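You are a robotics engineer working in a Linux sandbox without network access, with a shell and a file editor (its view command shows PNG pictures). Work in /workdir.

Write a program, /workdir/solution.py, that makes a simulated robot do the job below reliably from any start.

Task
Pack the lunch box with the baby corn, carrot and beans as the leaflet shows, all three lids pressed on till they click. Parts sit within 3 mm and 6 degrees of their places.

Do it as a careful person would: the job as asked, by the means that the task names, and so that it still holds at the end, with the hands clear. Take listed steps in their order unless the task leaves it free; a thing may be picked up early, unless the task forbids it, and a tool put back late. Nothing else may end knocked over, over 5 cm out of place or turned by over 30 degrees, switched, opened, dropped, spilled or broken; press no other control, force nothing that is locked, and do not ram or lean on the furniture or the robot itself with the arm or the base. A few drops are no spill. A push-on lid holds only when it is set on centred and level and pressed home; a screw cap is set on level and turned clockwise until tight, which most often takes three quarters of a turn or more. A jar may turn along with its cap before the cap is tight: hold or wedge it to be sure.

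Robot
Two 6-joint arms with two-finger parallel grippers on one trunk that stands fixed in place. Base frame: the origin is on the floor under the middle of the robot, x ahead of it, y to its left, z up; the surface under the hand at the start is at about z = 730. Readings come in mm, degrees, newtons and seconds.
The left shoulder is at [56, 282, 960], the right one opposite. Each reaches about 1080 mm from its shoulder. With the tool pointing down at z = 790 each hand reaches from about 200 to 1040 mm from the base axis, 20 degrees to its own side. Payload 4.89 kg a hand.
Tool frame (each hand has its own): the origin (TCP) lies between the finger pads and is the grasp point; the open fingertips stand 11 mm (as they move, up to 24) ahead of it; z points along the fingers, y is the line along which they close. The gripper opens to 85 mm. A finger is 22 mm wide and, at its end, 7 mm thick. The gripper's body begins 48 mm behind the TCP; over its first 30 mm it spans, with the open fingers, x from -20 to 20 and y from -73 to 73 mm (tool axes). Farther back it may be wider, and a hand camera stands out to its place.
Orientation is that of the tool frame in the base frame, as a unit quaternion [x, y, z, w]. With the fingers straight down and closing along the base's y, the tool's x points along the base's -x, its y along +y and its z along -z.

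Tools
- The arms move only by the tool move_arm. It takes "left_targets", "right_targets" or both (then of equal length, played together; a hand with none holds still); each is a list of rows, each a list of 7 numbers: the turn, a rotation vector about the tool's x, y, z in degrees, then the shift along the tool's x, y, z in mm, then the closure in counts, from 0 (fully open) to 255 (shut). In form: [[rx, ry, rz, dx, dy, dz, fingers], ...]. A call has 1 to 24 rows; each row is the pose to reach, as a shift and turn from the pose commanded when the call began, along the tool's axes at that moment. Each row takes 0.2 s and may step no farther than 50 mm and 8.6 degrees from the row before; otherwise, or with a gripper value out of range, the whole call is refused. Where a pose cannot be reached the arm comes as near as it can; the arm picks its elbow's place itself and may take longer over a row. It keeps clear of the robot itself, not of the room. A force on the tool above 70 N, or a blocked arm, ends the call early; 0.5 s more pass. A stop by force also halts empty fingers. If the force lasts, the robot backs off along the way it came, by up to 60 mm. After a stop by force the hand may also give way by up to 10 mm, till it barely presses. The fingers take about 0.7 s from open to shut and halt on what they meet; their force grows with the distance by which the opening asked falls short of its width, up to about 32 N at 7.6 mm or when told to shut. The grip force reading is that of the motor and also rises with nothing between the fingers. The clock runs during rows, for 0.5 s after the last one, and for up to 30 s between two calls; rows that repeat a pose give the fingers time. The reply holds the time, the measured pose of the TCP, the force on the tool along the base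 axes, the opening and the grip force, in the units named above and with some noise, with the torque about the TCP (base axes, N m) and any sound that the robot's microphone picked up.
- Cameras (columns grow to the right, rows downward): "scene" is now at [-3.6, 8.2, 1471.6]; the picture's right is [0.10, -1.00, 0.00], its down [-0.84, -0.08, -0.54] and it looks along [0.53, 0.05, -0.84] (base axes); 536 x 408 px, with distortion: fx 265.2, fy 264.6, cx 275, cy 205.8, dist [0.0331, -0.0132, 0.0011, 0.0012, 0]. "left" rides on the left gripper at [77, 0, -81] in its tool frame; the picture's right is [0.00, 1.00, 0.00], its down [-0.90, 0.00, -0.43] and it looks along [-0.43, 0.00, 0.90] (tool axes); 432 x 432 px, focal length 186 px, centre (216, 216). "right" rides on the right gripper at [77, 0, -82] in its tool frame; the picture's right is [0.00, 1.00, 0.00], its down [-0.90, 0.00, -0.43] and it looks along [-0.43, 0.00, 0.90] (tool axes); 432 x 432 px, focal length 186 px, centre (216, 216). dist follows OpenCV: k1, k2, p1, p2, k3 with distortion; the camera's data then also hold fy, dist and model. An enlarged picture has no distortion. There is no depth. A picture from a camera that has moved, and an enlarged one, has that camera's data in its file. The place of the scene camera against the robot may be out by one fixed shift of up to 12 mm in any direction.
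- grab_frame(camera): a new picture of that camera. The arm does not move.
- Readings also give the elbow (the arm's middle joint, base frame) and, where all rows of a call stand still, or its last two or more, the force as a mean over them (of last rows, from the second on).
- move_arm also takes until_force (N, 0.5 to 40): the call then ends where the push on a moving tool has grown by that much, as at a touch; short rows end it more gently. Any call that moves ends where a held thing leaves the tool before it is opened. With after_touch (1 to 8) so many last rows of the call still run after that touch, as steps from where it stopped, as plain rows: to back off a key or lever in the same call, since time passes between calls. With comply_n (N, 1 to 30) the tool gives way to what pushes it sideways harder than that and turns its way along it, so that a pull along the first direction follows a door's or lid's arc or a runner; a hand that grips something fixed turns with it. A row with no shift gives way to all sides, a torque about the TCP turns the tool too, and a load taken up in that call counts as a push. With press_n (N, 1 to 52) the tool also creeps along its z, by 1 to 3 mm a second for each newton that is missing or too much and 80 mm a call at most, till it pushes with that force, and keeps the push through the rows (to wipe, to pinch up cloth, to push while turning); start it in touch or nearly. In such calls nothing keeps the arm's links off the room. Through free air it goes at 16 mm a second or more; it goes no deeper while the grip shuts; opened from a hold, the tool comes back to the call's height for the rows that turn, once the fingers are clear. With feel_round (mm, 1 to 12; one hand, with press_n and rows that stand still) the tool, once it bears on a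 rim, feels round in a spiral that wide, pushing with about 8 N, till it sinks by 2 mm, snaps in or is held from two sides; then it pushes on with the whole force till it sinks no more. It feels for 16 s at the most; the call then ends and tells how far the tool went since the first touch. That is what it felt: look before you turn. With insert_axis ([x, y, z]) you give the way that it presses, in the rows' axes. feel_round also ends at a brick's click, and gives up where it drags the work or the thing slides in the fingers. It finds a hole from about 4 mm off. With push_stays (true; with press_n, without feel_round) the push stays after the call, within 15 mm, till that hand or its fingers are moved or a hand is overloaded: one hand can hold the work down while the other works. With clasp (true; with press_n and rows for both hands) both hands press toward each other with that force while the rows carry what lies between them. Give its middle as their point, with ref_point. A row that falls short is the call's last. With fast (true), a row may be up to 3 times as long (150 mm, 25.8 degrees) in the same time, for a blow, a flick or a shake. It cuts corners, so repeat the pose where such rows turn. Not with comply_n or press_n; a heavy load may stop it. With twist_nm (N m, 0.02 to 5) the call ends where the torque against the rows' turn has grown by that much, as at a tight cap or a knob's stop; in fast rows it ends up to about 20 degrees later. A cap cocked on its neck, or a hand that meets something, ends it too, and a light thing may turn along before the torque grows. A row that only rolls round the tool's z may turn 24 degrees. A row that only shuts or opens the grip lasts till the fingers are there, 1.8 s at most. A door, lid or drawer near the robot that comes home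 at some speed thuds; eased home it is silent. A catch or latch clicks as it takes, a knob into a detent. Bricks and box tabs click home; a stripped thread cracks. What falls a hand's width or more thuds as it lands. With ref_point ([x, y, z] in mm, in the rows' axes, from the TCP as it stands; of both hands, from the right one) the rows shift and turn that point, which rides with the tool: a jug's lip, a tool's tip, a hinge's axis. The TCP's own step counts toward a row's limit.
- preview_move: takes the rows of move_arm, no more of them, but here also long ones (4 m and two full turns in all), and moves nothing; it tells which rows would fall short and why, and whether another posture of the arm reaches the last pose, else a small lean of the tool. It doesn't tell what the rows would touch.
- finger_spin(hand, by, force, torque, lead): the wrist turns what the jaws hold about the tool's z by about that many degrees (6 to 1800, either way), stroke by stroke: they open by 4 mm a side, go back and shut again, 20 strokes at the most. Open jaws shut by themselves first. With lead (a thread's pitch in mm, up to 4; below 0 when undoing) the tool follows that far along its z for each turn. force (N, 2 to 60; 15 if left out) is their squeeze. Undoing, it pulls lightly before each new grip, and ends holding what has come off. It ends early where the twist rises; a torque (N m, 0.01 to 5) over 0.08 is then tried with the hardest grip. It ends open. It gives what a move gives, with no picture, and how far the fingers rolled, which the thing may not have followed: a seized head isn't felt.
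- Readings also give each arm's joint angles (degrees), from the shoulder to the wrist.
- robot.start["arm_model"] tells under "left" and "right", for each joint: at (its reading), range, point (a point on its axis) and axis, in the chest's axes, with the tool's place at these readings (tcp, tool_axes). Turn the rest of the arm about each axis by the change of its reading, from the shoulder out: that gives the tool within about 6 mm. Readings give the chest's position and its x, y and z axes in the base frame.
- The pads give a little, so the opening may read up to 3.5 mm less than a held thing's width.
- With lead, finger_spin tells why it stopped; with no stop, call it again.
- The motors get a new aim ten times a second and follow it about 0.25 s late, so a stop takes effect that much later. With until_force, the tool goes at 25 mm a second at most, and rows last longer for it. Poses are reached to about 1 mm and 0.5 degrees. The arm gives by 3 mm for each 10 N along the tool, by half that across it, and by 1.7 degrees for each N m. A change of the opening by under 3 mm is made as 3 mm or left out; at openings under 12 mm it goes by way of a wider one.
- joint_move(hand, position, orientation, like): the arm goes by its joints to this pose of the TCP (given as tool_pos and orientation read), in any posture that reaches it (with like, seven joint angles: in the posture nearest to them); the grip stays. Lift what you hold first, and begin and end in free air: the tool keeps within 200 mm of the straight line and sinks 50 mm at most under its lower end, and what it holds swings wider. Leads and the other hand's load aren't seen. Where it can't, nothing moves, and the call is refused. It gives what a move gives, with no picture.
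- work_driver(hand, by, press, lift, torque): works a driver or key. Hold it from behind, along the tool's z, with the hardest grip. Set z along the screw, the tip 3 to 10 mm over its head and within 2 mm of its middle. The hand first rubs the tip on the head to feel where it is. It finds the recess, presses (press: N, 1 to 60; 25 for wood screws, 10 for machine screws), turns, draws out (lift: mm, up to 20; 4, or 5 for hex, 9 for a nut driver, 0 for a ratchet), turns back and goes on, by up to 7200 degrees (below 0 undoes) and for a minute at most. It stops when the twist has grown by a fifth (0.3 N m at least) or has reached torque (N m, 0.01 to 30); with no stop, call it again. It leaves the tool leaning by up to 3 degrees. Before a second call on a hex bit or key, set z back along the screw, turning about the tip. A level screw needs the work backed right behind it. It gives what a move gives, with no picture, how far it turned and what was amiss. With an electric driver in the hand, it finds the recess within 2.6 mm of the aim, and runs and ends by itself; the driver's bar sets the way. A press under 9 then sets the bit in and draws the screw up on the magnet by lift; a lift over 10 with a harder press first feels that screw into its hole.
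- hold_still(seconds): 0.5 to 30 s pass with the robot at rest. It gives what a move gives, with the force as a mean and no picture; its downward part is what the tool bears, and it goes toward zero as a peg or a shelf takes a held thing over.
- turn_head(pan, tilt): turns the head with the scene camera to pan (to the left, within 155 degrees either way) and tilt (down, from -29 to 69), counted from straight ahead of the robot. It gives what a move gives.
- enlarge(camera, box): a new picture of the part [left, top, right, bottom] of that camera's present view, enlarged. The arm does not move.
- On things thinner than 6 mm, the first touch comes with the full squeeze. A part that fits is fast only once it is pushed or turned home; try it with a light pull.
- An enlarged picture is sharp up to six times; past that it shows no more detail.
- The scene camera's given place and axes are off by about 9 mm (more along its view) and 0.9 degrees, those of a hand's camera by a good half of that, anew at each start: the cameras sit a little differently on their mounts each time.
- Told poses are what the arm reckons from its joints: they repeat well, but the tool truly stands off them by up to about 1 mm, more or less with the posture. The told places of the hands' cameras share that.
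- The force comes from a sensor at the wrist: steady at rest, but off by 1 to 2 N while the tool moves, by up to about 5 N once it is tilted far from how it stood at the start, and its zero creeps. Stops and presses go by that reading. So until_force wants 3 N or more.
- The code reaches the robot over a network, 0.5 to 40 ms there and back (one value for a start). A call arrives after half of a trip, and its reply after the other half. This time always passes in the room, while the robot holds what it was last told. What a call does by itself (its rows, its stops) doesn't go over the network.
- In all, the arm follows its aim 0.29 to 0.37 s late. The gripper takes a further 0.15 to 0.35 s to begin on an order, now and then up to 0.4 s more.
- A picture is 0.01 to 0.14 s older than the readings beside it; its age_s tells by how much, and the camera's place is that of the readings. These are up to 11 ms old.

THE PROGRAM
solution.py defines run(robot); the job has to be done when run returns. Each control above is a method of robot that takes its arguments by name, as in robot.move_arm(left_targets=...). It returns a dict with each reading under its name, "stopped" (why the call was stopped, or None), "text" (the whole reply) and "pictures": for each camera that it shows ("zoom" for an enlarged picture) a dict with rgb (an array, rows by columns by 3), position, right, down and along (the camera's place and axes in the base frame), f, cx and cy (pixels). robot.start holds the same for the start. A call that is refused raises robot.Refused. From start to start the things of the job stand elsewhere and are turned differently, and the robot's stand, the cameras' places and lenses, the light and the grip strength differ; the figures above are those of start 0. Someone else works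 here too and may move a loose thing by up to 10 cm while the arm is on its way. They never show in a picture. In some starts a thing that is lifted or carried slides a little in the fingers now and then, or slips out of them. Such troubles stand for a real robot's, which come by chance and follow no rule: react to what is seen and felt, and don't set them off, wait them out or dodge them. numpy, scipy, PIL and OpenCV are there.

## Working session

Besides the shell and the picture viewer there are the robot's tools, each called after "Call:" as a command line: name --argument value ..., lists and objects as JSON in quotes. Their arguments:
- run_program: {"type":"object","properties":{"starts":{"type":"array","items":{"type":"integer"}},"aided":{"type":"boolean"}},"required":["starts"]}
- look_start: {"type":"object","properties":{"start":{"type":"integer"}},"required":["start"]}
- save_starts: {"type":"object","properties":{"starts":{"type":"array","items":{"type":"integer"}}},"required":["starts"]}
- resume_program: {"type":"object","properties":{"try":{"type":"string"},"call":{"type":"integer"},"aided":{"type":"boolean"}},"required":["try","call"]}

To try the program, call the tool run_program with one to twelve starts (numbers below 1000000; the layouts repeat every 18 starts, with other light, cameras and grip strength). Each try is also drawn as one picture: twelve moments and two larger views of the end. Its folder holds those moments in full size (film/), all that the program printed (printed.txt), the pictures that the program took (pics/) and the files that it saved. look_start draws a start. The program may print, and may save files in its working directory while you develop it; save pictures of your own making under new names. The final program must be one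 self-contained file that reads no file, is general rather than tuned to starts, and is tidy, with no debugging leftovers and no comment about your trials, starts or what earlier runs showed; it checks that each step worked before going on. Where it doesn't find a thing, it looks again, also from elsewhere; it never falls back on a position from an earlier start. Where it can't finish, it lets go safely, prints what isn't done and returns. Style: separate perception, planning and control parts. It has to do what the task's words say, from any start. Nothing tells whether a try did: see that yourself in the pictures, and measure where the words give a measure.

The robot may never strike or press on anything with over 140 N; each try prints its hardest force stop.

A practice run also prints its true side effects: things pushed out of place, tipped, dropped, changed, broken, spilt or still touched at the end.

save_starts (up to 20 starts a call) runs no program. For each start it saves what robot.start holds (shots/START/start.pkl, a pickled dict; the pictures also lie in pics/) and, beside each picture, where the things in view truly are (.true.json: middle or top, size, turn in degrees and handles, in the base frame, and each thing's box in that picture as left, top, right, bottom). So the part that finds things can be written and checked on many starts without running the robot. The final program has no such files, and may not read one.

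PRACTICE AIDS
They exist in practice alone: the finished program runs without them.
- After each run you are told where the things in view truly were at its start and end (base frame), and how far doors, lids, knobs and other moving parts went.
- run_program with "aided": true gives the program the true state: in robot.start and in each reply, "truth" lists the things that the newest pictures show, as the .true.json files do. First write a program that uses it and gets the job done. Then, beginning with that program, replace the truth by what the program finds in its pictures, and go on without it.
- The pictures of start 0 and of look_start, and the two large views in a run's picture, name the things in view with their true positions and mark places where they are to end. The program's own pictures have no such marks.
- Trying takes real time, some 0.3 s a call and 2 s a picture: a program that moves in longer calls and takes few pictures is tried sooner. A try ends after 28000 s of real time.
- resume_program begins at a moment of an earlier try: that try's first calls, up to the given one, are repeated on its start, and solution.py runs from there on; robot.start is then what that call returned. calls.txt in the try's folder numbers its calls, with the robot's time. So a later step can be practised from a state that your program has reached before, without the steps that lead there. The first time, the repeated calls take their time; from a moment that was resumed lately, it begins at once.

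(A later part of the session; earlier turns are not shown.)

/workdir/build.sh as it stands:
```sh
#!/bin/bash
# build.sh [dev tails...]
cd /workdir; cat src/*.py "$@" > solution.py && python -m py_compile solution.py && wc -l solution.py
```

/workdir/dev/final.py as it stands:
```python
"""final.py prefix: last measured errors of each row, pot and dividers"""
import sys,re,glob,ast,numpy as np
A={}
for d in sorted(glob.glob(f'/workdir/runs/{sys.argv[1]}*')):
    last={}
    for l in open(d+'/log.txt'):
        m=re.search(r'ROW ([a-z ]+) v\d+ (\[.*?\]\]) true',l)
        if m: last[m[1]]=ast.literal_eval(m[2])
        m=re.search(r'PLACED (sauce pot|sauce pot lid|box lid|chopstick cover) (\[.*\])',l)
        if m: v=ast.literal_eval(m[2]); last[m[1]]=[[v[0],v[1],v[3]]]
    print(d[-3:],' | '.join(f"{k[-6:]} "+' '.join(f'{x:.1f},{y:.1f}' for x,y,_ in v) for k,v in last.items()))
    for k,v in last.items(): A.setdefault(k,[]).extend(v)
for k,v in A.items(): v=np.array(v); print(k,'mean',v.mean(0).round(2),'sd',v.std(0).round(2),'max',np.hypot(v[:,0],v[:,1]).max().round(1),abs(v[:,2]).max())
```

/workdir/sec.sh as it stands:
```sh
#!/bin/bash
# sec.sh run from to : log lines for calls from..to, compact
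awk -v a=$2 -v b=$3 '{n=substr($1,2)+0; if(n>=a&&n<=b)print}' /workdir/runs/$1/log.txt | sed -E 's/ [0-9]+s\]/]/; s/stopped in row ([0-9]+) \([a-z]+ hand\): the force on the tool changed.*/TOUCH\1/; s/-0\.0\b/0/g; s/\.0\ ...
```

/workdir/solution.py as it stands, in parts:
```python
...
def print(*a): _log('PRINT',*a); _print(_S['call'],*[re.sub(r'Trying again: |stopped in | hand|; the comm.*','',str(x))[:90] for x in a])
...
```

Call:
run_program --starts '[148,149,150,151,152,153,154,155,156,157,158,159]'

```text
start 148: the program ran to its end; ended at 968 s after 687 calls; force stops 0; side effects: none; picture: runs/052_start148/film.png
truly, at the start (base frame, mm): divider middle [547.0, 55.0, 757.0], turned 0.0 degrees; divider middle [547.0, -95.0, 757.0], turned 0.0 degrees; baby corn cob middle [537.0, 362.0, 749.0], turned 106.0 degrees; carrot baton middle [604.0, 278.0, 748.0], turned -98.0 degrees; trimmed bean middle [430.0, 394.0, 744.0], turned 96.0 degrees; baby corn cob middle [352.0, 213.0, 749.0], turned 59.0 degrees; carrot baton middle [553.0, 199.0, 748.0], turned -118.0 degrees; trimmed bean middle [630.0, 381.0, 735.0], turned -88.0 degrees; baby corn cob middle [289.0, -46.0, 749.0], turned 82.0 degrees; carrot baton middle [636.0, 135.0, 744.0], turned -116.0 degrees; trimmed bean middle [331.0, 349.0, 747.0], turned -29.0 degrees; sauce pot middle [329.0, -138.0, 753.0], turned -84.0 degrees; short chopstick middle [315.0, -295.0, 754.0], turned -90.0 degrees; short chopstick middle [355.0, -295.0, 754.0], turned -90.0 degrees; sauce pot lid middle [403.0, -270.0, 748.0], turned -90.0 degrees; lunch box lid middle [588.0, -378.0, 752.0], turned -113.0 degrees
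truly, at the end (base frame, mm): divider middle [423.0, 21.0, 761.0], turned 90.0 degrees; divider middle [423.0, -29.0, 761.0], turned -90.0 degrees; baby corn cob middle [424.0, 36.0, 753.0], turned 0.0 degrees; carrot baton middle [423.0, 10.0, 752.0], turned -180.0 degrees; trimmed bean middle [424.0, -64.0, 751.0], turned 0.0 degrees; baby corn cob middle [424.0, 51.0, 753.0], turned 0.0 degrees; carrot baton middle [424.0, -18.0, 752.0], turned -180.0 degrees; trimmed bean middle [423.0, -52.0, 751.0], turned -180.0 degrees; baby corn cob middle [424.0, 68.0, 753.0], turned -2.0 degrees; carrot baton middle [423.0, -3.0, 752.0], turned 180.0 degrees; trimmed bean middle [424.0, -39.0, 751.0], turned 1.0 degrees; sauce pot middle [425.0, -96.0, 757.0], turned -74.0 degrees; sauce pot lid middle [425.0, -96.0, 770.0], turned -146.0 degrees; lunch box lid middle [424.0, -19.0, 792.0], turned -90.0 degrees; chopstick cover middle [424.0, -19.0, 798.0], turned -90.0 degrees
650 the fingers met something on the way to the chopstick cover
687 The lunch box is packed and all three lids clicked.

start 149: the program ran to its end; ended at 1062 s after 823 calls; force stops 0; side effects: none; picture: runs/052_start149/film.png
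truly, at the start (base frame, mm): divider middle [747.0, 55.0, 757.0], turned 0.0 degrees; divider middle [747.0, -95.0, 757.0], turned 0.0 degrees; baby corn cob middle [809.0, 243.0, 749.0], turned 85.0 degrees; carrot baton middle [756.0, 395.0, 745.0], turned -112.0 degrees; trimmed bean middle [748.0, 237.0, 747.0], turned -121.0 degrees; baby corn cob middle [512.0, 390.0, 737.0], turned 4.0 degrees; carrot baton middle [652.0, 369.0, 748.0], turned -46.0 degrees; trimmed bean middle [602.0, 141.0, 747.0], turned -169.0 degrees; baby corn cob middle [523.0, 282.0, 749.0], turned 81.0 degrees; carrot baton middle [476.0, 73.0, 745.0], turned -72.0 degrees; trimmed bean middle [794.0, -17.0, 747.0], turned -45.0 degrees; sauce pot middle [513.0, -115.0, 753.0], turned -47.0 degrees; short chopstick middle [515.0, -295.0, 754.0], turned -90.0 degrees; short chopstick middle [555.0, -295.0, 754.0], turned -90.0 degrees; sauce pot lid middle [603.0, -270.0, 748.0], turned -90.0 degrees; lunch box lid middle [765.0, -341.0, 752.0], turned -83.0 degrees
truly, at the end (base frame, mm): divider middle [625.0, 19.0, 761.0], turned 90.0 degrees; divider middle [625.0, -30.0, 761.0], turned -90.0 degrees; baby corn cob middle [625.0, 32.0, 753.0], turned 2.0 degrees; carrot baton middle [625.0, 9.0, 752.0], turned 180.0 degrees; trimmed bean middle [625.0, -65.0, 751.0], turned -180.0 degrees; baby corn cob middle [625.0, 50.0, 753.0], turned -1.0 degrees; carrot baton middle [625.0, -5.0, 752.0], turned 0.0 degrees; trimmed bean middle [625.0, -53.0, 751.0], turned 180.0 degrees; baby corn cob middle [625.0, 68.0, 753.0], turned -2.0 degrees; carrot baton middle [624.0, -19.0, 752.0], turned -1.0 degrees; trimmed bean middle [624.0, -40.0, 751.0], turned 0.0 degrees;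 sauce pot middle [625.0, -98.0, 757.0], turned -52.0 degrees; sauce pot lid middle [625.0, -98.0, 770.0], turned -141.0 degrees; lunch box lid middle [625.0, -20.0, 792.0], turned -90.0 degrees; chopstick cover middle [625.0, -20.0, 798.0], turned -90.0 degrees
289 the baby corn has to be taken afresh
727 row 1 (right): the held thing left the tool
823 The lunch box is packed and all three lids clicked.

start 150: the program ran to its end; ended at 1065 s after 749 calls; force stops 0; side effects: none; picture: runs/052_start150/film.png
truly, at the start (base frame, mm): divider middle [597.0, 5.0, 757.0], turned 0.0 degrees; divider middle [597.0, -145.0, 757.0], turned 0.0 degrees; baby corn cob middle [700.0, 161.0, 737.0], turned -124.0 degrees; carrot baton middle [411.0, 107.0, 748.0], turned 86.0 degrees; trimmed bean middle [346.0, 159.0, 747.0], turned -44.0 degrees; baby corn cob middle [656.0, -100.0, 749.0], turned 73.0 degrees; carrot baton middle [497.0, 332.0, 748.0], turned 103.0 degrees; trimmed bean middle [601.0, 325.0, 747.0], turned -17.0 degrees; baby corn cob middle [647.0, 24.0, 749.0], turned 123.0 degrees; carrot baton middle [480.0, 111.0, 748.0], turned 83.0 degrees; trimmed bean middle [320.0, 28.0, 735.0], turned 86.0 degrees; sauce pot middle [372.0, -165.0, 753.0], turned 88.0 degrees; short chopstick middle [365.0, -345.0, 754.0], turned -90.0 degrees; short chopstick middle [405.0, -345.0, 754.0], turned -90.0 degrees; sauce pot lid middle [453.0, -320.0, 748.0], turned -90.0 degrees; lunch box lid middle [600.0, -397.0, 752.0], turned 85.0 degrees
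truly, at the end (base frame, mm): divider middle [473.0, -81.0, 761.0], turned -90.0 degrees; divider middle [474.0, -31.0, 761.0], turned -90.0 degrees; baby corn cob middle [474.0, -1.0, 753.0], turned 0.0 degrees; carrot baton middle [474.0, -57.0, 752.0], turned -180.0 degrees; trimmed bean middle [474.0, -104.0, 751.0], turned 0.0 degrees; baby corn cob middle [474.0, -18.0, 753.0], turned 3.0 degrees; carrot baton middle [475.0, -42.0, 752.0], turned 0.0 degrees; trimmed bean middle [474.0, -91.0, 751.0], turned 0.0 degrees; baby corn cob middle [474.0, 16.0, 753.0], turned 1.0 degrees; carrot baton middle [474.0, -70.0, 752.0], turned 0.0 degrees; trimmed bean middle [474.0, -116.0, 751.0], turned -179.0 degrees; sauce pot middle [474.0, -149.0, 757.0], turned 58.0 degrees; short chopstick middle [469.0, -71.0, 795.0], turned -90.0 degrees; sauce pot lid middle [474.0, -149.0, 770.0], turned -150.0 degrees; lunch box lid middle [473.0, -71.0, 792.0], turned 90.0 degrees; chopstick cover middle [473.0, -71.0, 798.0], turned -90.0 degrees
242 the baby corn has to be taken afresh
497 the bean has to be taken afresh
749 The lunch box is packed and all three lids clicked.

start 151: the program ran to its end; ended at 939 s after 670 calls; force stops 0; side effects: none; picture: runs/052_start151/film.png
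truly, at the start (base frame, mm): divider middle [547.0, 55.0, 757.0], turned 0.0 degrees; divider middle [547.0, -95.0, 757.0], turned 0.0 degrees; baby corn cob middle [309.0, 147.0, 749.0], turned -160.0 degrees; carrot baton middle [444.0, 358.0, 748.0], turned 99.0 degrees; trimmed bean middle [548.0, 196.0, 747.0], turned -170.0 degrees; baby corn cob middle [604.0, 18.0, 749.0], turned -134.0 degrees; carrot baton middle [633.0, 378.0, 736.0], turned 131.0 degrees; trimmed bean middle [509.0, 356.0, 747.0], turned -35.0 degrees; baby corn cob middle [586.0, 146.0, 749.0], turned -3.0 degrees; carrot baton middle [288.0, -8.0, 748.0], turned -83.0 degrees; trimmed bean middle [304.0, 410.0, 735.0], turned -151.0 degrees; sauce pot middle [285.0, -134.0, 753.0], turned 53.0 degrees; short chopstick middle [315.0, -295.0, 754.0], turned -90.0 degrees; short chopstick middle [355.0, -295.0, 754.0], turned -90.0 degrees; sauce pot lid middle [403.0, -270.0, 748.0], turned -90.0 degrees; lunch box lid middle [563.0, -295.0, 752.0], turned -90.0 degrees
truly, at the end (base frame, mm): divider middle [424.0, 21.0, 761.0], turned 90.0 degrees; divider middle [423.0, -29.0, 761.0], turned -90.0 degrees; baby corn cob middle [424.0, 52.0, 753.0], turned 0.0 degrees; carrot baton middle [424.0, -18.0, 752.0], turned 0.0 degrees; trimmed bean middle [424.0, -64.0, 751.0], turned -180.0 degrees; baby corn cob middle [424.0, 69.0, 753.0], turned -1.0 degrees; carrot baton middle [424.0, -4.0, 752.0], turned -180.0 degrees; trimmed bean middle [424.0, -39.0, 751.0], turned 0.0 degrees; baby corn cob middle [424.0, 36.0, 753.0], turned 1.0 degrees; carrot baton middle [424.0, 11.0, 752.0], turned 0.0 degrees; trimmed bean middle [423.0, -51.0, 751.0], turned 180.0 degrees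; sauce pot lid middle [424.0, -97.0, 770.0], turned -141.0 degrees; lunch box lid middle [423.0, -19.0, 792.0], turned -90.0 degrees; chopstick cover middle [423.0, -19.0, 798.0], turned -90.0 degrees
631 the fingers met something on the way to the chopstick cover
670 The lunch box is packed and all three lids clicked.

start 152: the program ran to its end; ended at 986 s after 710 calls; force stops 0; side effects: none; picture: runs/052_start152/film.png
truly, at the start (base frame, mm): divider middle [697.0, 55.0, 757.0], turned 0.0 degrees; divider middle [697.0, -95.0, 757.0], turned 0.0 degrees; baby corn cob middle [724.0, 414.0, 737.0], turned 160.0 degrees; carrot baton middle [446.0, 363.0, 748.0], turned 16.0 degrees; trimmed bean middle [624.0, 337.0, 747.0], turned -79.0 degrees; baby corn cob middle [677.0, 235.0, 749.0], turned 152.0 degrees; carrot baton middle [780.0, 283.0, 746.0], turned 169.0 degrees; trimmed bean middle [536.0, 206.0, 747.0], turned 13.0 degrees; baby corn cob middle [477.0, 280.0, 749.0], turned 16.0 degrees; carrot baton middle [668.0, 25.0, 748.0], turned -85.0 degrees; trimmed bean middle [449.0, 77.0, 747.0], turned -37.0 degrees; sauce pot middle [436.0, -46.0, 753.0], turned -180.0 degrees; short chopstick middle [465.0, -295.0, 754.0], turned -90.0 degrees; short chopstick middle [505.0, -295.0, 754.0], turned -90.0 degrees; sauce pot lid middle [553.0, -270.0, 748.0], turned -90.0 degrees; lunch box lid middle [713.0, -295.0, 752.0], turned -90.0 degrees
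truly, at the end (base frame, mm): divider middle [575.0, 20.0, 761.0], turned 90.0 degrees; divider middle [573.0, -30.0, 761.0], turned -90.0 degrees; baby corn cob middle [575.0, 51.0, 753.0], turned 0.0 degrees; carrot baton middle [575.0, -20.0, 752.0], turned 0.0 degrees; trimmed bean middle [575.0, -65.0, 751.0], turned 180.0 degrees; baby corn cob middle [575.0, 67.0, 753.0], turned -2.0 degrees; carrot baton middle [574.0, -5.0, 752.0], turned 180.0 degrees; trimmed bean middle [574.0, -41.0, 751.0], turned 0.0 degrees; baby corn cob middle [575.0, 35.0, 753.0], turned 1.0 degrees; carrot baton middle [574.0, 9.0, 752.0], turned 0.0 degrees; trimmed bean middle [574.0, -53.0, 751.0], turned 0.0 degrees; sauce pot middle [575.0, -98.0, 757.0], turned -170.0 degrees; short chopstick middle [579.0, -20.0, 795.0], turned -90.0 degrees; short chopstick middle [570.0, -20.0, 795.0], turned -90.0 degrees; sauce pot lid middle [575.0, -98.0, 770.0], turned -110.0 degrees; lunch box lid middle [574.0, -20.0, 792.0], turned -90.0 degrees
710 The lunch box is packed and all three lids clicked.

start 153: the program ran to its end; ended at 915 s after 697 calls; force stops 0; side effects: none; picture: runs/052_start153/film.png
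truly, at the start (base frame, mm): divider middle [597.0, 155.0, 757.0], turned 0.0 degrees; divider middle [597.0, 5.0, 757.0], turned 0.0 degrees; baby corn cob middle [681.0, 401.0, 746.0], turned -22.0 degrees; carrot baton middle [632.0, 311.0, 748.0], turned -136.0 degrees; trimmed bean middle [314.0, 352.0, 735.0], turned -70.0 degrees; baby corn cob middle [451.0, 263.0, 749.0], turned 159.0 degrees; carrot baton middle [680.0, 142.0, 746.0], turned 10.0 degrees; trimmed bean middle [409.0, 522.0, 735.0], turned -3.0 degrees; baby corn cob middle [627.0, 22.0, 749.0], turned -98.0 degrees; carrot baton middle [458.0, 363.0, 748.0], turned -11.0 degrees; trimmed bean middle [390.0, -34.0, 747.0], turned -87.0 degrees; sauce pot middle [453.0, -85.0, 753.0], turned -90.0 degrees; short chopstick middle [365.0, -195.0, 754.0], turned -90.0 degrees; short chopstick middle [405.0, -195.0, 754.0], turned -90.0 degrees; sauce pot lid middle [453.0, -170.0, 748.0], turned -90.0 degrees; lunch box lid middle [613.0, -195.0, 752.0], turned -90.0 degrees
truly, at the end (base frame, mm): divider middle [473.0, 120.0, 761.0], turned 90.0 degrees; divider middle [474.0, 71.0, 761.0], turned 90.0 degrees; baby corn cob middle [474.0, 168.0, 753.0], turned -1.0 degrees; carrot baton middle [474.0, 82.0, 752.0], turned 180.0 degrees; trimmed bean middle [473.0, 62.0, 751.0], turned -180.0 degrees; baby corn cob middle [473.0, 152.0, 753.0], turned 0.0 degrees; carrot baton middle [474.0, 96.0, 752.0], turned 0.0 degrees; trimmed bean middle [473.0, 48.0, 751.0], turned 0.0 degrees; baby corn cob middle [474.0, 136.0, 753.0], turned 2.0 degrees; carrot baton middle [474.0, 110.0, 752.0], turned 0.0 degrees; trimmed bean middle [473.0, 35.0, 751.0], turned 0.0 degrees; sauce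 pot middle [475.0, 4.0, 757.0], turned -139.0 degrees; sauce pot lid middle [475.0, 4.0, 770.0], turned -150.0 degrees; lunch box lid middle [473.0, 81.0, 792.0], turned -90.0 degrees; chopstick cover middle [473.0, 81.0, 798.0], turned -90.0 degrees; green tray middle [473.0, -685.0, 745.0], turned -90.0 degrees
112 row 5 (left): the held thing left the tool
195 the baby corn has to be taken afresh
443 the bean has to be taken afresh
697 The lunch box is packed and all three lids clicked.

start 154: the program ran to its end; ended at 944 s after 706 calls; force stops 0; side effects: none; picture: runs/052_start154/film.png
truly, at the start (base frame, mm): divider middle [597.0, 155.0, 757.0], turned 0.0 degrees; divider middle [597.0, 5.0, 757.0], turned 0.0 degrees; baby corn cob middle [558.0, 389.0, 749.0], turned 172.0 degrees; carrot baton middle [616.0, 490.0, 745.0], turned -134.0 degrees; trimmed bean middle [491.0, 482.0, 747.0], turned 57.0 degrees; baby corn cob middle [359.0, 209.0, 749.0], turned -6.0 degrees; carrot baton middle [342.0, 478.0, 748.0], turned 56.0 degrees; trimmed bean middle [662.0, 190.0, 747.0], turned -140.0 degrees; baby corn cob middle [403.0, 449.0, 749.0], turned -95.0 degrees; carrot baton middle [682.0, 373.0, 746.0], turned 165.0 degrees; trimmed bean middle [402.0, 313.0, 747.0], turned 138.0 degrees; sauce pot middle [339.0, 65.0, 753.0], turned -15.0 degrees; short chopstick middle [365.0, -195.0, 754.0], turned -90.0 degrees; short chopstick middle [405.0, -195.0, 754.0], turned -90.0 degrees; sauce pot lid middle [453.0, -170.0, 748.0], turned -90.0 degrees; lunch box lid middle [607.0, -244.0, 752.0], turned 92.0 degrees
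truly, at the end (base frame, mm): divider middle [474.0, 120.0, 761.0], turned 90.0 degrees; divider middle [474.0, 71.0, 761.0], turned 90.0 degrees; baby corn cob middle [474.0, 168.0, 753.0], turned -1.0 degrees; carrot baton middle [473.0, 96.0, 752.0], turned -179.0 degrees; trimmed bean middle [474.0, 47.0, 751.0], turned 1.0 degrees; baby corn cob middle [474.0, 136.0, 753.0], turned 1.0 degrees; carrot baton middle [475.0, 82.0, 752.0], turned 0.0 degrees; trimmed bean middle [475.0, 35.0, 751.0], turned -180.0 degrees; baby corn cob middle [473.0, 152.0, 753.0], turned 0.0 degrees; carrot baton middle [474.0, 110.0, 752.0], turned -180.0 degrees; trimmed bean middle [474.0, 61.0, 751.0], turned -180.0 degrees; sauce pot middle [475.0, 2.0, 757.0], turned -15.0 degrees; short chopstick middle [479.0, 81.0, 795.0], turned -90.0 degrees; short chopstick middle [469.0, 81.0, 795.0], turned -90.0 degrees; sauce pot lid middle [475.0, 2.0, 770.0], turned -140.0 degrees; lunch box lid middle [474.0, 81.0, 792.0], turned 90.0 degrees
381 the carrot has slid in the fingers
706 The lunch box is packed and all three lids clicked.

start 155: the program ran to its end; ended at 926 s after 711 calls; force stops 0; side effects: none; picture: runs/052_start155/film.png
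truly, at the start (base frame, mm): divider middle [697.0, 105.0, 757.0], turned 0.0 degrees; divider middle [697.0, -45.0, 757.0], turned 0.0 degrees; baby corn cob middle [527.0, 405.0, 749.0], turned 175.0 degrees; carrot baton middle [474.0, 195.0, 748.0], turned 136.0 degrees; trimmed bean middle [714.0, 327.0, 747.0], turned -176.0 degrees; baby corn cob middle [764.0, 278.0, 749.0], turned 26.0 degrees; carrot baton middle [655.0, 252.0, 748.0], turned -120.0 degrees; trimmed bean middle [413.0, 298.0, 735.0], turned 107.0 degrees; baby corn cob middle [717.0, 446.0, 737.0], turned -165.0 degrees; carrot baton middle [559.0, 442.0, 736.0], turned 4.0 degrees; trimmed bean middle [438.0, 10.0, 747.0], turned 28.0 degrees; sauce pot middle [790.0, 36.0, 748.0], turned 99.0 degrees; short chopstick middle [465.0, -245.0, 754.0], turned -90.0 degrees; short chopstick middle [505.0, -245.0, 754.0], turned -90.0 degrees; sauce pot lid middle [548.0, -267.0, 748.0], turned 79.0 degrees; lunch box lid middle [713.0, -245.0, 752.0], turned -90.0 degrees
truly, at the end (base frame, mm): divider middle [574.0, 69.0, 761.0], turned 90.0 degrees; divider middle [573.0, 19.0, 761.0], turned 90.0 degrees; baby corn cob middle [575.0, 84.0, 753.0], turned -1.0 degrees; carrot baton middle [575.0, 30.0, 752.0], turned 180.0 degrees; trimmed bean middle [574.0, -16.0, 751.0], turned 180.0 degrees; baby corn cob middle [573.0, 100.0, 753.0], turned 0.0 degrees; carrot baton middle [574.0, 58.0, 752.0], turned 180.0 degrees; trimmed bean middle [573.0, -4.0, 751.0], turned 0.0 degrees; baby corn cob middle [575.0, 117.0, 753.0], turned -1.0 degrees; carrot baton middle [574.0, 44.0, 752.0], turned 0.0 degrees; trimmed bean middle [575.0, 9.0, 751.0], turned 0.0 degrees; sauce pot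 middle [574.0, -48.0, 757.0], turned 11.0 degrees; short chopstick middle [579.0, 29.0, 795.0], turned -90.0 degrees; short chopstick middle [570.0, 30.0, 795.0], turned -90.0 degrees; sauce pot lid middle [574.0, -48.0, 770.0], turned -1.0 degrees; lunch box lid middle [574.0, 29.0, 792.0], turned -90.0 degrees
162 the baby corn has to be taken afresh
349 the carrot has to be taken afresh
711 The lunch box is packed and all three lids clicked.

start 156: the program ran to its end; ended at 941 s after 702 calls; force stops 0; side effects: none; picture: runs/052_start156/film.png
truly, at the start (base frame, mm): divider middle [747.0, 105.0, 757.0], turned 0.0 degrees; divider middle [747.0, -45.0, 757.0], turned 0.0 degrees; baby corn cob middle [730.0, 356.0, 749.0], turned -79.0 degrees; carrot baton middle [468.0, 412.0, 736.0], turned 80.0 degrees; trimmed bean middle [796.0, 216.0, 747.0], turned -7.0 degrees; baby corn cob middle [767.0, 478.0, 737.0], turned 150.0 degrees; carrot baton middle [551.0, 446.0, 736.0], turned 3.0 degrees; trimmed bean middle [563.0, 342.0, 747.0], turned 112.0 degrees; baby corn cob middle [676.0, 454.0, 743.0], turned 103.0 degrees; carrot baton middle [559.0, 224.0, 748.0], turned 37.0 degrees; trimmed bean middle [812.0, 157.0, 747.0], turned -11.0 degrees; sauce pot middle [508.0, -5.0, 753.0], turned -15.0 degrees; short chopstick middle [515.0, -245.0, 754.0], turned -90.0 degrees; short chopstick middle [555.0, -245.0, 754.0], turned -90.0 degrees; sauce pot lid middle [601.0, -313.0, 748.0], turned 5.0 degrees; lunch box lid middle [776.0, -311.0, 752.0], turned -92.0 degrees
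truly, at the end (base frame, mm): divider middle [624.0, 70.0, 761.0], turned 90.0 degrees; divider middle [624.0, 19.0, 761.0], turned 90.0 degrees; baby corn cob middle [624.0, 84.0, 753.0], turned -2.0 degrees; carrot baton middle [624.0, 58.0, 752.0], turned 0.0 degrees; trimmed bean middle [624.0, 9.0, 751.0], turned 0.0 degrees; baby corn cob middle [624.0, 117.0, 753.0], turned -2.0 degrees; carrot baton middle [624.0, 30.0, 752.0], turned 0.0 degrees; trimmed bean middle [624.0, -15.0, 751.0], turned -180.0 degrees; baby corn cob middle [624.0, 102.0, 753.0], turned 1.0 degrees; carrot baton middle [624.0, 45.0, 752.0], turned 0.0 degrees; trimmed bean middle [624.0, -3.0, 751.0], turned 0.0 degrees; sauce pot middle [624.0, -48.0, 757.0], turned -25.0 degrees; short chopstick middle [629.0, 30.0, 795.0], turned -90.0 degrees; short chopstick middle [619.0, 30.0, 795.0], turned -90.0 degrees; sauce pot lid middle [624.0, -48.0, 770.0], turned -45.0 degrees; lunch box lid middle [624.0, 30.0, 792.0], turned -90.0 degrees
702 The lunch box is packed and all three lids clicked.

start 157: the program ran to its end; ended at 1049 s after 758 calls; force stops 0; side effects: none; picture: runs/052_start157/film.png
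truly, at the start (base frame, mm): divider middle [647.0, 105.0, 757.0], turned 0.0 degrees; divider middle [647.0, -45.0, 757.0], turned 0.0 degrees; baby corn cob middle [509.0, 250.0, 749.0], turned 94.0 degrees; carrot baton middle [410.0, 448.0, 743.0], turned -35.0 degrees; trimmed bean middle [369.0, 220.0, 735.0], turned 102.0 degrees; baby corn cob middle [582.0, 168.0, 749.0], turned -171.0 degrees; carrot baton middle [408.0, 128.0, 748.0], turned -162.0 degrees; trimmed bean middle [601.0, 50.0, 747.0], turned -97.0 degrees; baby corn cob middle [614.0, 426.0, 749.0], turned 15.0 degrees; carrot baton middle [512.0, 351.0, 748.0], turned 83.0 degrees; trimmed bean middle [441.0, 350.0, 747.0], turned 40.0 degrees; sauce pot middle [402.0, -65.0, 753.0], turned -28.0 degrees; short chopstick middle [415.0, -245.0, 754.0], turned -90.0 degrees; short chopstick middle [455.0, -245.0, 754.0], turned -90.0 degrees; sauce pot lid middle [503.0, -220.0, 748.0], turned -90.0 degrees; lunch box lid middle [664.0, -222.0, 752.0], turned -86.0 degrees
truly, at the end (base frame, mm): divider middle [524.0, 20.0, 761.0], turned 90.0 degrees; divider middle [524.0, 70.0, 761.0], turned 90.0 degrees; baby corn cob middle [523.0, 118.0, 753.0], turned -1.0 degrees; carrot baton middle [523.0, 45.0, 752.0], turned 179.0 degrees; trimmed bean middle [524.0, -16.0, 751.0], turned -180.0 degrees; baby corn cob middle [523.0, 85.0, 753.0], turned -1.0 degrees; carrot baton middle [524.0, 31.0, 752.0], turned 180.0 degrees; trimmed bean middle [524.0, -3.0, 751.0], turned 0.0 degrees; baby corn cob middle [524.0, 101.0, 753.0], turned 0.0 degrees; carrot baton middle [523.0, 58.0, 752.0], turned 0.0 degrees; trimmed bean middle [523.0, 9.0, 751.0], turned 0.0 degrees; sauce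 pot middle [524.0, -48.0, 757.0], turned -38.0 degrees; sauce pot lid middle [524.0, -48.0, 770.0], turned -146.0 degrees; lunch box lid middle [523.0, 30.0, 792.0], turned -90.0 degrees; chopstick cover middle [523.0, 30.0, 798.0], turned -90.0 degrees; green tray middle [523.0, -735.0, 745.0], turned -90.0 degrees
183 the baby corn has to be taken afresh
290 the carrot touched down too early
383 the bean touched down too early
476 the bean has to be taken afresh
499 the bean touched down too early
531 the bean has to be taken afresh
758 The lunch box is packed and all three lids clicked.

start 158: the program ran to its end; ended at 872 s after 638 calls; force stops 0; side effects: none; picture: runs/052_start158/film.png
truly, at the start (base frame, mm): divider middle [697.0, 5.0, 757.0], turned 0.0 degrees; divider middle [697.0, -145.0, 757.0], turned 0.0 degrees; baby corn cob middle [578.0, 218.0, 749.0], turned 81.0 degrees; carrot baton middle [518.0, 258.0, 748.0], turned 131.0 degrees; trimmed bean middle [522.0, 349.0, 743.0], turned 112.0 degrees; baby corn cob middle [799.0, -35.0, 737.0], turned 79.0 degrees; carrot baton middle [752.0, 127.0, 748.0], turned -141.0 degrees; trimmed bean middle [464.0, -61.0, 747.0], turned 37.0 degrees; baby corn cob middle [709.0, 197.0, 749.0], turned 18.0 degrees; carrot baton middle [458.0, 36.0, 748.0], turned 74.0 degrees; trimmed bean middle [579.0, 130.0, 747.0], turned -14.0 degrees; sauce pot middle [754.0, -186.0, 753.0], turned -36.0 degrees; short chopstick middle [465.0, -345.0, 754.0], turned -90.0 degrees; short chopstick middle [505.0, -345.0, 754.0], turned -90.0 degrees; sauce pot lid middle [553.0, -320.0, 748.0], turned -90.0 degrees; lunch box lid middle [713.0, -345.0, 752.0], turned -90.0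 degrees
truly, at the end (base frame, mm): divider middle [573.0, -80.0, 761.0], turned -90.0 degrees; divider middle [573.0, -29.0, 761.0], turned -90.0 degrees; baby corn cob middle [573.0, -18.0, 753.0], turned 3.0 degrees; carrot baton middle [574.0, -41.0, 752.0], turned -180.0 degrees; trimmed bean middle [573.0, -102.0, 751.0], turned 0.0 degrees; baby corn cob middle [574.0, 0.0, 753.0], turned 0.0 degrees; carrot baton middle [573.0, -56.0, 752.0], turned -180.0 degrees; trimmed bean middle [574.0, -90.0, 751.0], turned 0.0 degrees; baby corn cob middle [573.0, 17.0, 753.0], turned -1.0 degrees; carrot baton middle [574.0, -69.0, 752.0], turned -180.0 degrees; trimmed bean middle [574.0, -115.0, 751.0], turned 0.0 degrees; sauce pot lid middle [574.0, -147.0, 770.0], turned -155.0 degrees; lunch box lid middle [573.0, -70.0, 792.0], turned -90.0 degrees; chopstick cover middle [573.0, -70.0, 798.0], turned -90.0 degrees
638 The lunch box is packed and all three lids clicked.

start 159: the program ran to its end; ended at 938 s after 713 calls; force stops 0; side effects: none; picture: runs/052_start159/film.png
truly, at the start (base frame, mm): divider middle [697.0, 105.0, 757.0], turned 0.0 degrees; divider middle [697.0, -45.0, 757.0], turned 0.0 degrees; baby corn cob middle [741.0, 345.0, 749.0], turned 180.0 degrees; carrot baton middle [609.0, 287.0, 748.0], turned -97.0 degrees; trimmed bean middle [635.0, 175.0, 747.0], turned 165.0 degrees; baby corn cob middle [659.0, 447.0, 737.0], turned -178.0 degrees; carrot baton middle [514.0, 423.0, 748.0], turned 36.0 degrees; trimmed bean middle [438.0, 252.0, 747.0], turned -148.0 degrees; baby corn cob middle [724.0, 376.0, 749.0], turned -175.0 degrees; carrot baton middle [747.0, 68.0, 748.0], turned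 46.0 degrees; trimmed bean middle [413.0, 94.0, 735.0], turned 98.0 degrees; sauce pot middle [462.0, -55.0, 753.0], turned -52.0 degrees; short chopstick middle [465.0, -245.0, 754.0], turned -90.0 degrees; short chopstick middle [505.0, -245.0, 754.0], turned -90.0 degrees; sauce pot lid middle [553.0, -220.0, 748.0], turned -90.0 degrees; lunch box lid middle [713.0, -245.0, 752.0], turned -90.0 degrees
truly, at the end (base frame, mm): divider middle [574.0, 20.0, 761.0], turned 90.0 degrees; divider middle [574.0, 70.0, 761.0], turned -90.0 degrees; baby corn cob middle [574.0, 83.0, 753.0], turned 3.0 degrees; carrot baton middle [574.0, 30.0, 752.0], turned -180.0 degrees; trimmed bean middle [574.0, -15.0, 751.0], turned 180.0 degrees; baby corn cob middle [574.0, 117.0, 753.0], turned -2.0 degrees; carrot baton middle [574.0, 45.0, 752.0], turned 0.0 degrees; trimmed bean middle [574.0, 9.0, 751.0], turned -180.0 degrees; baby corn cob middle [574.0, 100.0, 753.0], turned 0.0 degrees; carrot baton middle [573.0, 59.0, 752.0], turned 0.0 degrees; trimmed bean middle [574.0, -3.0, 751.0], turned 0.0 degrees; sauce pot middle [573.0, -48.0, 757.0], turned -62.0 degrees; short chopstick middle [568.0, 30.0, 795.0], turned -90.0 degrees; short chopstick middle [579.0, 31.0, 795.0], turned -90.0 degrees; sauce pot lid middle [573.0, -48.0, 770.0], turned -150.0 degrees; lunch box lid middle [574.0, 30.0, 792.0], turned -90.0 degrees
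153 the baby corn has to be taken afresh
213 the baby corn has to be taken afresh
283 the baby corn has to be taken afresh
372 the carrot touched down too early
411 the carrot touched down too early
713 The lunch box is packed and all three lids clicked.
```

```bash
cd /workdir; python dev/final.py 052 2>&1 | tail -8; f(){ ./sec.sh $1 $2 $3 175 | grep "fit #\|PRINT\|GRASP\|grip\|probe\|NOTE" | grep -v "sightings\|measure" | head -$4; echo; }; f 052_start148 640 668 8; f 052_start151 622 650 8; f 052_start149 712 760 12
```

```text
baby corn mean [-0.16 -0.07 -0.11] sd [0.37 0.85 1.42] max 2.1 2.8
carrot mean [ 0.06  0.15 -0.08] sd [0.56 0.4  0.21] max 1.6 0.7
bean mean [-0.09 -0.14  0.06] sd [0.47 0.48 0.26] max 1.7 1.1
sauce pot mean [-0.08 -0.11  0.  ] sd [0.54 0.37 0.  ] max 1.4 0.0
sauce pot lid mean [0.18 0.05 0.  ] sd [0.37 0.35 0.  ] max 1.1 0.0
box lid mean [-0.03  0.06  0.  ] sd [0.06 0.06 0.  ] max 0.2 0.0
chopstick mean [-0.15  0.33 -0.08] sd [0.35 0.41 0.28] max 1.2 0.5
chopstick cover mean [-0.93 -0.02 -0.18] sd [0.41 0.31 0.19] max 1.6 0.4
[646] fit #364 inspect chopstick cover [456.6,-294.8,749.9,89.8,0,0] d [-0.3,0.3,0.9,0.4,-1.2,0.1] q 1
[647] GRASP chopstick cover [456.6,-294.8,749,89.8,0,0] hold [0,0,-18.5,0,0,0] 47.6 -6.5
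[650] r probe 7 [456.2,-294.7,777.5,89.8,-0.2,0] F [0.8,-0.3,0.9] T [0,0.12,0.02] w 47.1 0 TOUCH7
[650] PRINT Trying again: the fingers met something on the way to the chopstick cover
[660] fit #367 inspect chopstick cover [449.8,-237.7,750.2,89.2,0,-0.5] d [1.3,1.4,3.9,0,-0.1,-0.3] q 1
[661] GRASP chopstick cover [449.8,-237.7,749,89.2,0,0] hold [0,0,-18.5,0,0,0] 47.6 -6.5
[663] r probe 7 [450.1,-237.8,768.3,89.1,0.4,0.1] F [0.4,0,0.4] T [-0.03,0.07,0.01] w 47.1 0 
[664] r grip 1 [450,-238.1,767.3,89.1,0.4,0.1] F [0.9,0.2,0.1] T [-0.05,0.14,0] w 35.7 43 

[627] fit #384 inspect chopstick cover [456.3,-294.7,749.8,89.9,0.2,0.1] d [-0.2,0.1,0.4,0.3,-0.8,0.2] q 1
[628] GRASP chopstick cover [456.3,-294.7,749,89.9,0,0] hold [0,0,-18.5,0,0,0] 47.6 -6.5
[631] r probe 7 [456.3,-294.9,777.9,89.7,-0.1,-0.1] F [-1.8,-0.8,2.3] T [0.07,-0.06,0.04] w 47.2 0 TOUCH7
[631] PRINT Trying again: the fingers met something on the way to the chopstick cover
[642] fit #387 inspect chopstick cover [490.7,-227.2,749.8,91.4,-0.2,1] d [0.8,0.9,1.9,-0.1,0.1,1] q 0.98
[643] GRASP chopstick cover [490.7,-227.2,749,91.4,0,0] hold [0,0,-18.5,0,0,0] 47.6 -6.5
[645] r probe 7 [490.8,-227.6,767.7,91.5,0,0.2] F [0.1,-1.1,0.9] T [0.12,0.04,0.04] w 47.2 0.1 
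[646] r grip 1 [490.8,-227.5,767.8,91.5,-0.1,0.2] F [0.3,-1.4,0.7] T [0.17,0.07,0.05] w 35.6 30.4 

[712] r seat/probe 10 [624.5,-20.5,819.3,89.8,0,-0.2] F [-0.1,0.3,0.9] T [-0.1,0.09,-0.06] w 28.8 30 TOUCH10
[713] r seat/probe 4 [624.3,-20.6,819.1,89.8,-0.1,-0.2] F [0.1,0.2,0.2] T [-0.09,0.11,-0.07] w 28.8 29.7 TOUCH3
[715] r seat/probe 3 [624.6,-20.9,817.1,89.8,-0.2,0.2] F [1.2,0,0.8] T [-0.03,0.25,0] w 28.8 29.8 TOUCH3
[716] r let_go/grip 1 [624.5,-20.9,817.4,89.8,-0.2,0] F [1.3,-0.3,0.6] T [0.03,0.19,0] w 33.2 0.1 
[722] r press_home/probe 10 [625.5,-21.7,813.1,90,0.3,0] F [1,-0.2,0.3] T [0.01,0.15,0] w 44.8 0.1 TOUCH10
[740] fit #584 inspect chopstick [555.2,-295.2,753.9,-90,0.4,0] d [0.2,0.5,1.6,-0.4,1.3,0] q 0.98
[741] GRASP chopstick [555.2,-295.2,753.5,-90,0,0] hold [0,0,-21,-180,0,0] 18.5 -6.5
[744] r probe 7 [555.6,-295.2,773.5,89.8,-0.2,0] F [1.3,-0.8,0.1] T [0.08,0.19,0.01] w 18.4 0.1 
[745] r grip 1 [555.7,-295,774.6,89.8,-0.2,0] F [1.1,-0.3,-0.1] T [0.03,0.16,0.01] w 6.4 29.2 
[747] fit #586 check_hold chopstick [654.7,-20.1,845,-90.1,-0.2,0] d [-0.2,0,0,0.1,0,0] q 1
[747] fit #587 check_hold chopstick [654.7,-20.3,844.3,-90.1,-0.2,0] d [0,0,-0.7,0.1,0,0] q 1
[747] fit #588 check_hold chopstick [654.7,-20.4,844.1,-90.1,2,0] d [0.1,0,-0.9,0.1,2.2,0] q 1
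```

```bash
cd /workdir && ./sec.sh 052_start149 702 737 165 | grep -v "settle\|SETTLE\|inspect\|look_down" | head -34
```

```text
[702] r travel 4 [765.6,-341.2,804.7,97.1,-0.1,0.2] F [1,0,0.5] T [-0.03,0.15,0] w 40.8 0 
[703] r probe 7 [765.6,-341.3,776.7,97.1,-0.1,0.2] F [1.4,0.5,0] T [-0.09,0.22,0.01] w 40.8 0.1 
[704] r grip 1 [765.6,-341.3,776.7,97.1,-0.1,0.2] F [1.4,0.4,0.5] T [-0.14,0.25,0.01] w 28.8 30 
[705] r travel 14 [503.2,-20.3,847.2,89.8,-0.3,0.2] F [0.5,-0.8,-0.5] T [0.11,0.07,0] w 28.8 30 
[706] fit #570 check_hold box lid [503.2,-20,823,90,-0.1,0.2] d [0.2,-0.1,0,0.1,0,0] q 0.94
[706] fit #571 check_hold box lid [503.2,-20.2,822,90,-0.1,0.2] d [0,-0.1,-1,0.1,0,0] q 0.91
[706] fit #572 check_hold box lid [503.2,-20.2,822.2,90,-0.2,0.2] d [0,-0.1,-0.8,0.1,-0.1,0] q 0.91
[707] fit #573 check_base/measure box [624.2,-20.3,764,0,0,0] d [0.5,0,0,0.1,0,0] q 1
[707] fit #574 check_base/measure box [624.2,-20.3,764,0,0,0] d [0.5,0,0,0.1,0,0] q 1
[708] r seat 5 [624.3,-20.6,846.7,89.9,-0.2,-0.2] F [0.9,-0.6,-0.7] T [0.05,0.14,-0.01] w 28.8 29.9 
[709] r seat/probe 5 [624.3,-20.5,828.7,89.9,-0.2,-0.2] F [0.9,-0.8,-0.6] T [0.09,0.15,0.01] w 28.8 30.1 
[712] r seat/probe 10 [624.5,-20.5,819.3,89.8,0,-0.2] F [-0.1,0.3,0.9] T [-0.1,0.09,-0.06] w 28.8 30 TOUCH10
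[713] r seat/probe 4 [624.3,-20.6,819.1,89.8,-0.1,-0.2] F [0.1,0.2,0.2] T [-0.09,0.11,-0.07] w 28.8 29.7 TOUCH3
[714] r seat/rub 23 [624.6,-21,818.4,89.9,-0.2,-0.2] F [0.7,-0.5,-1.3] T [0.1,0.17,0] w 28.8 29.8 
[715] r seat/probe 3 [624.6,-20.9,817.1,89.8,-0.2,0.2] F [1.2,0,0.8] T [-0.03,0.25,0] w 28.8 29.8 TOUCH3
[716] r let_go/grip 1 [624.5,-20.9,817.4,89.8,-0.2,0] F [1.3,-0.3,0.6] T [0.03,0.19,0] w 33.2 0.1 
[719] fit #575 check/check_part/check_base/measure shut box [624.9,-21.3,764,0.1,0,0] d [0.7,-1,0,0.1,0,0] q 1
[719] fit #576 check/check_part/check_base/measure shut box [624.9,-21.3,764,0.1,0,0] d [0.7,-0.9,0,0.1,0,0] q 1
[720] fit #577 check/check_part/measure box lid [624.8,-21.4,791.5,90.1,0,0] d [-0.1,0.1,0,0,0,0] q 0.97
[720] fit #578 check/check_part/measure box lid [624.8,-21.3,791.5,90.1,0,0] d [-0.1,0.1,0,0,0,0] q 0.97
[721] r press_home/travel 6 [625.4,-22,829.3,90,0.3,0] F [0.6,-0.3,0.1] T [0.02,0.09,0] w 44.8 0 
[722] r press_home/probe 10 [625.5,-21.7,813.1,90,0.3,0] F [1,-0.2,0.3] T [0.01,0.15,0] w 44.8 0.1 TOUCH10
[723] r press_home/press 1 [625.6,-21.6,813,90,0.3,0] F [0.6,-0.7,3.8] T [0.05,0.19,0] w 44.8 0.4 
[724] r press_home/press 1 [625.4,-21.4,812.8,90,0.2,-0.1] F [1,-1.3,9.8] T [0.06,0.24,0] w 45.6 1.1 
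[725] r press_home/press 1 [626.2,-21.1,811.9,90,0,-0.2] F [0.5,-2,14.6] T [-0.05,0.39,0] w 48.8 3.3 
[726] r press_home/press 1 [626.1,-20.8,812.6,90,0,0.2] F [-1.2,-3.2,20.8] T [-0.04,0.57,0] w 44 4.3 
[727] r press_home/press 1 [625.2,-21.2,812.2,90,0,0.3] F [-0.6,-1.2,2] T [0.03,0.03,-0.02] w 42.4 0 stopped in row 1 (right hand): the held thing left the tool; the
[727] PRINT Trying again: stopped in row 1 (right hand): the held thing left the tool; the commanded pose is now the measured one
[728] r recover 3 [626,-21.1,811.7,90,0,0.2] F [-0.4,0.3,1.7] T [-0.01,0.11,0.01] w 45.2 0 
[729] r recover 3 [625.9,-21.4,844.2,90,0,0.2] F [0.8,-0.6,0.1] T [0.08,0.13,-0.01] w 45.2 0.1 
[729] ===== box lid [0,0,27.5,90]
[731] fit #579 check/check_part/check_base/measure shut box [624.8,-20.4,764,0,0,0] d [-0.1,0.9,0,0,0,0] q 0.92
[731] fit #580 check/check_part/check_base/measure shut box [624.8,-20.4,764,0,0,0] d [-0.1,0.9,0,0,0,0] q 0.92
[732] fit #581 check/check_part/measure box lid [624.7,-20.5,791.5,90,0,0] d [-0.1,0.1,0,0,0,0] q 1
```

```bash
cd /workdir && grep -c "heard.*\(snap\|click\)" runs/052_start1*/log.txt | sed 's/.*start//; s/.log.txt//' | tr '\n' ' '; ./build.sh && python - <<'EOF'
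import ast,re,collections
s=open('solution.py').read(); t=ast.parse(s)
names=collections.Counter(re.findall(r'\w+',s))
defs=[n.name for n in ast.walk(t) if isinstance(n,(ast.FunctionDef,ast.ClassDef))]
defs+=[x.id for n in t.body if isinstance(n,ast.Assign) for tg in n.targets for x in ast.walk(tg) if isinstance(x,ast.Name)]
defs+=[a.asname or a.name for n in t.body if isinstance(n,(ast.Import,ast.ImportFrom)) for a in n.names]
print('unused:',[d for d in defs if names[d]<2])
print('suspect:',re.findall(r'.*(?:open\(|pickle|truth|imwrite|TODO|sleep|start \d).*',s))
print(max(map(len,s.split('\n'))))
EOF
grep -n "print(" solution.py; grep -n "^# ---" solution.py; md5sum solution.py; cp solution.py tmp/final_053.py
```

```text
148:3 149:3 150:3 151:3 152:3 153:3 154:3 155:3 156:3 157:3 158:3 159:3 1894 solution.py
unused: ['run']
suspect: []
108
1863:                print(f"Trying again: {setback}")
1875:                print(f"While withdrawing: {trouble}")
1882:            print("Not done: " + ", ".join(undone))
1884:            print("The lunch box is packed and all three lids clicked.")
1892:        print(f"Giving up: {trouble}")
25:# ---------------------------------------------------------------------------------- geometry
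81:# ------------------------------------------------------------------- the parts and their places
263:# -------------------------------------------------------------------------------- perception
675:# ---------------------------------------------------------------------------------- planning
1073:# ----------------------------------------------------------------------------------- control
1348:# -------------------------------------------------------------------------------------- task
98e7c53a8cfcd2947210e610dbe4ac94  solution.py
```

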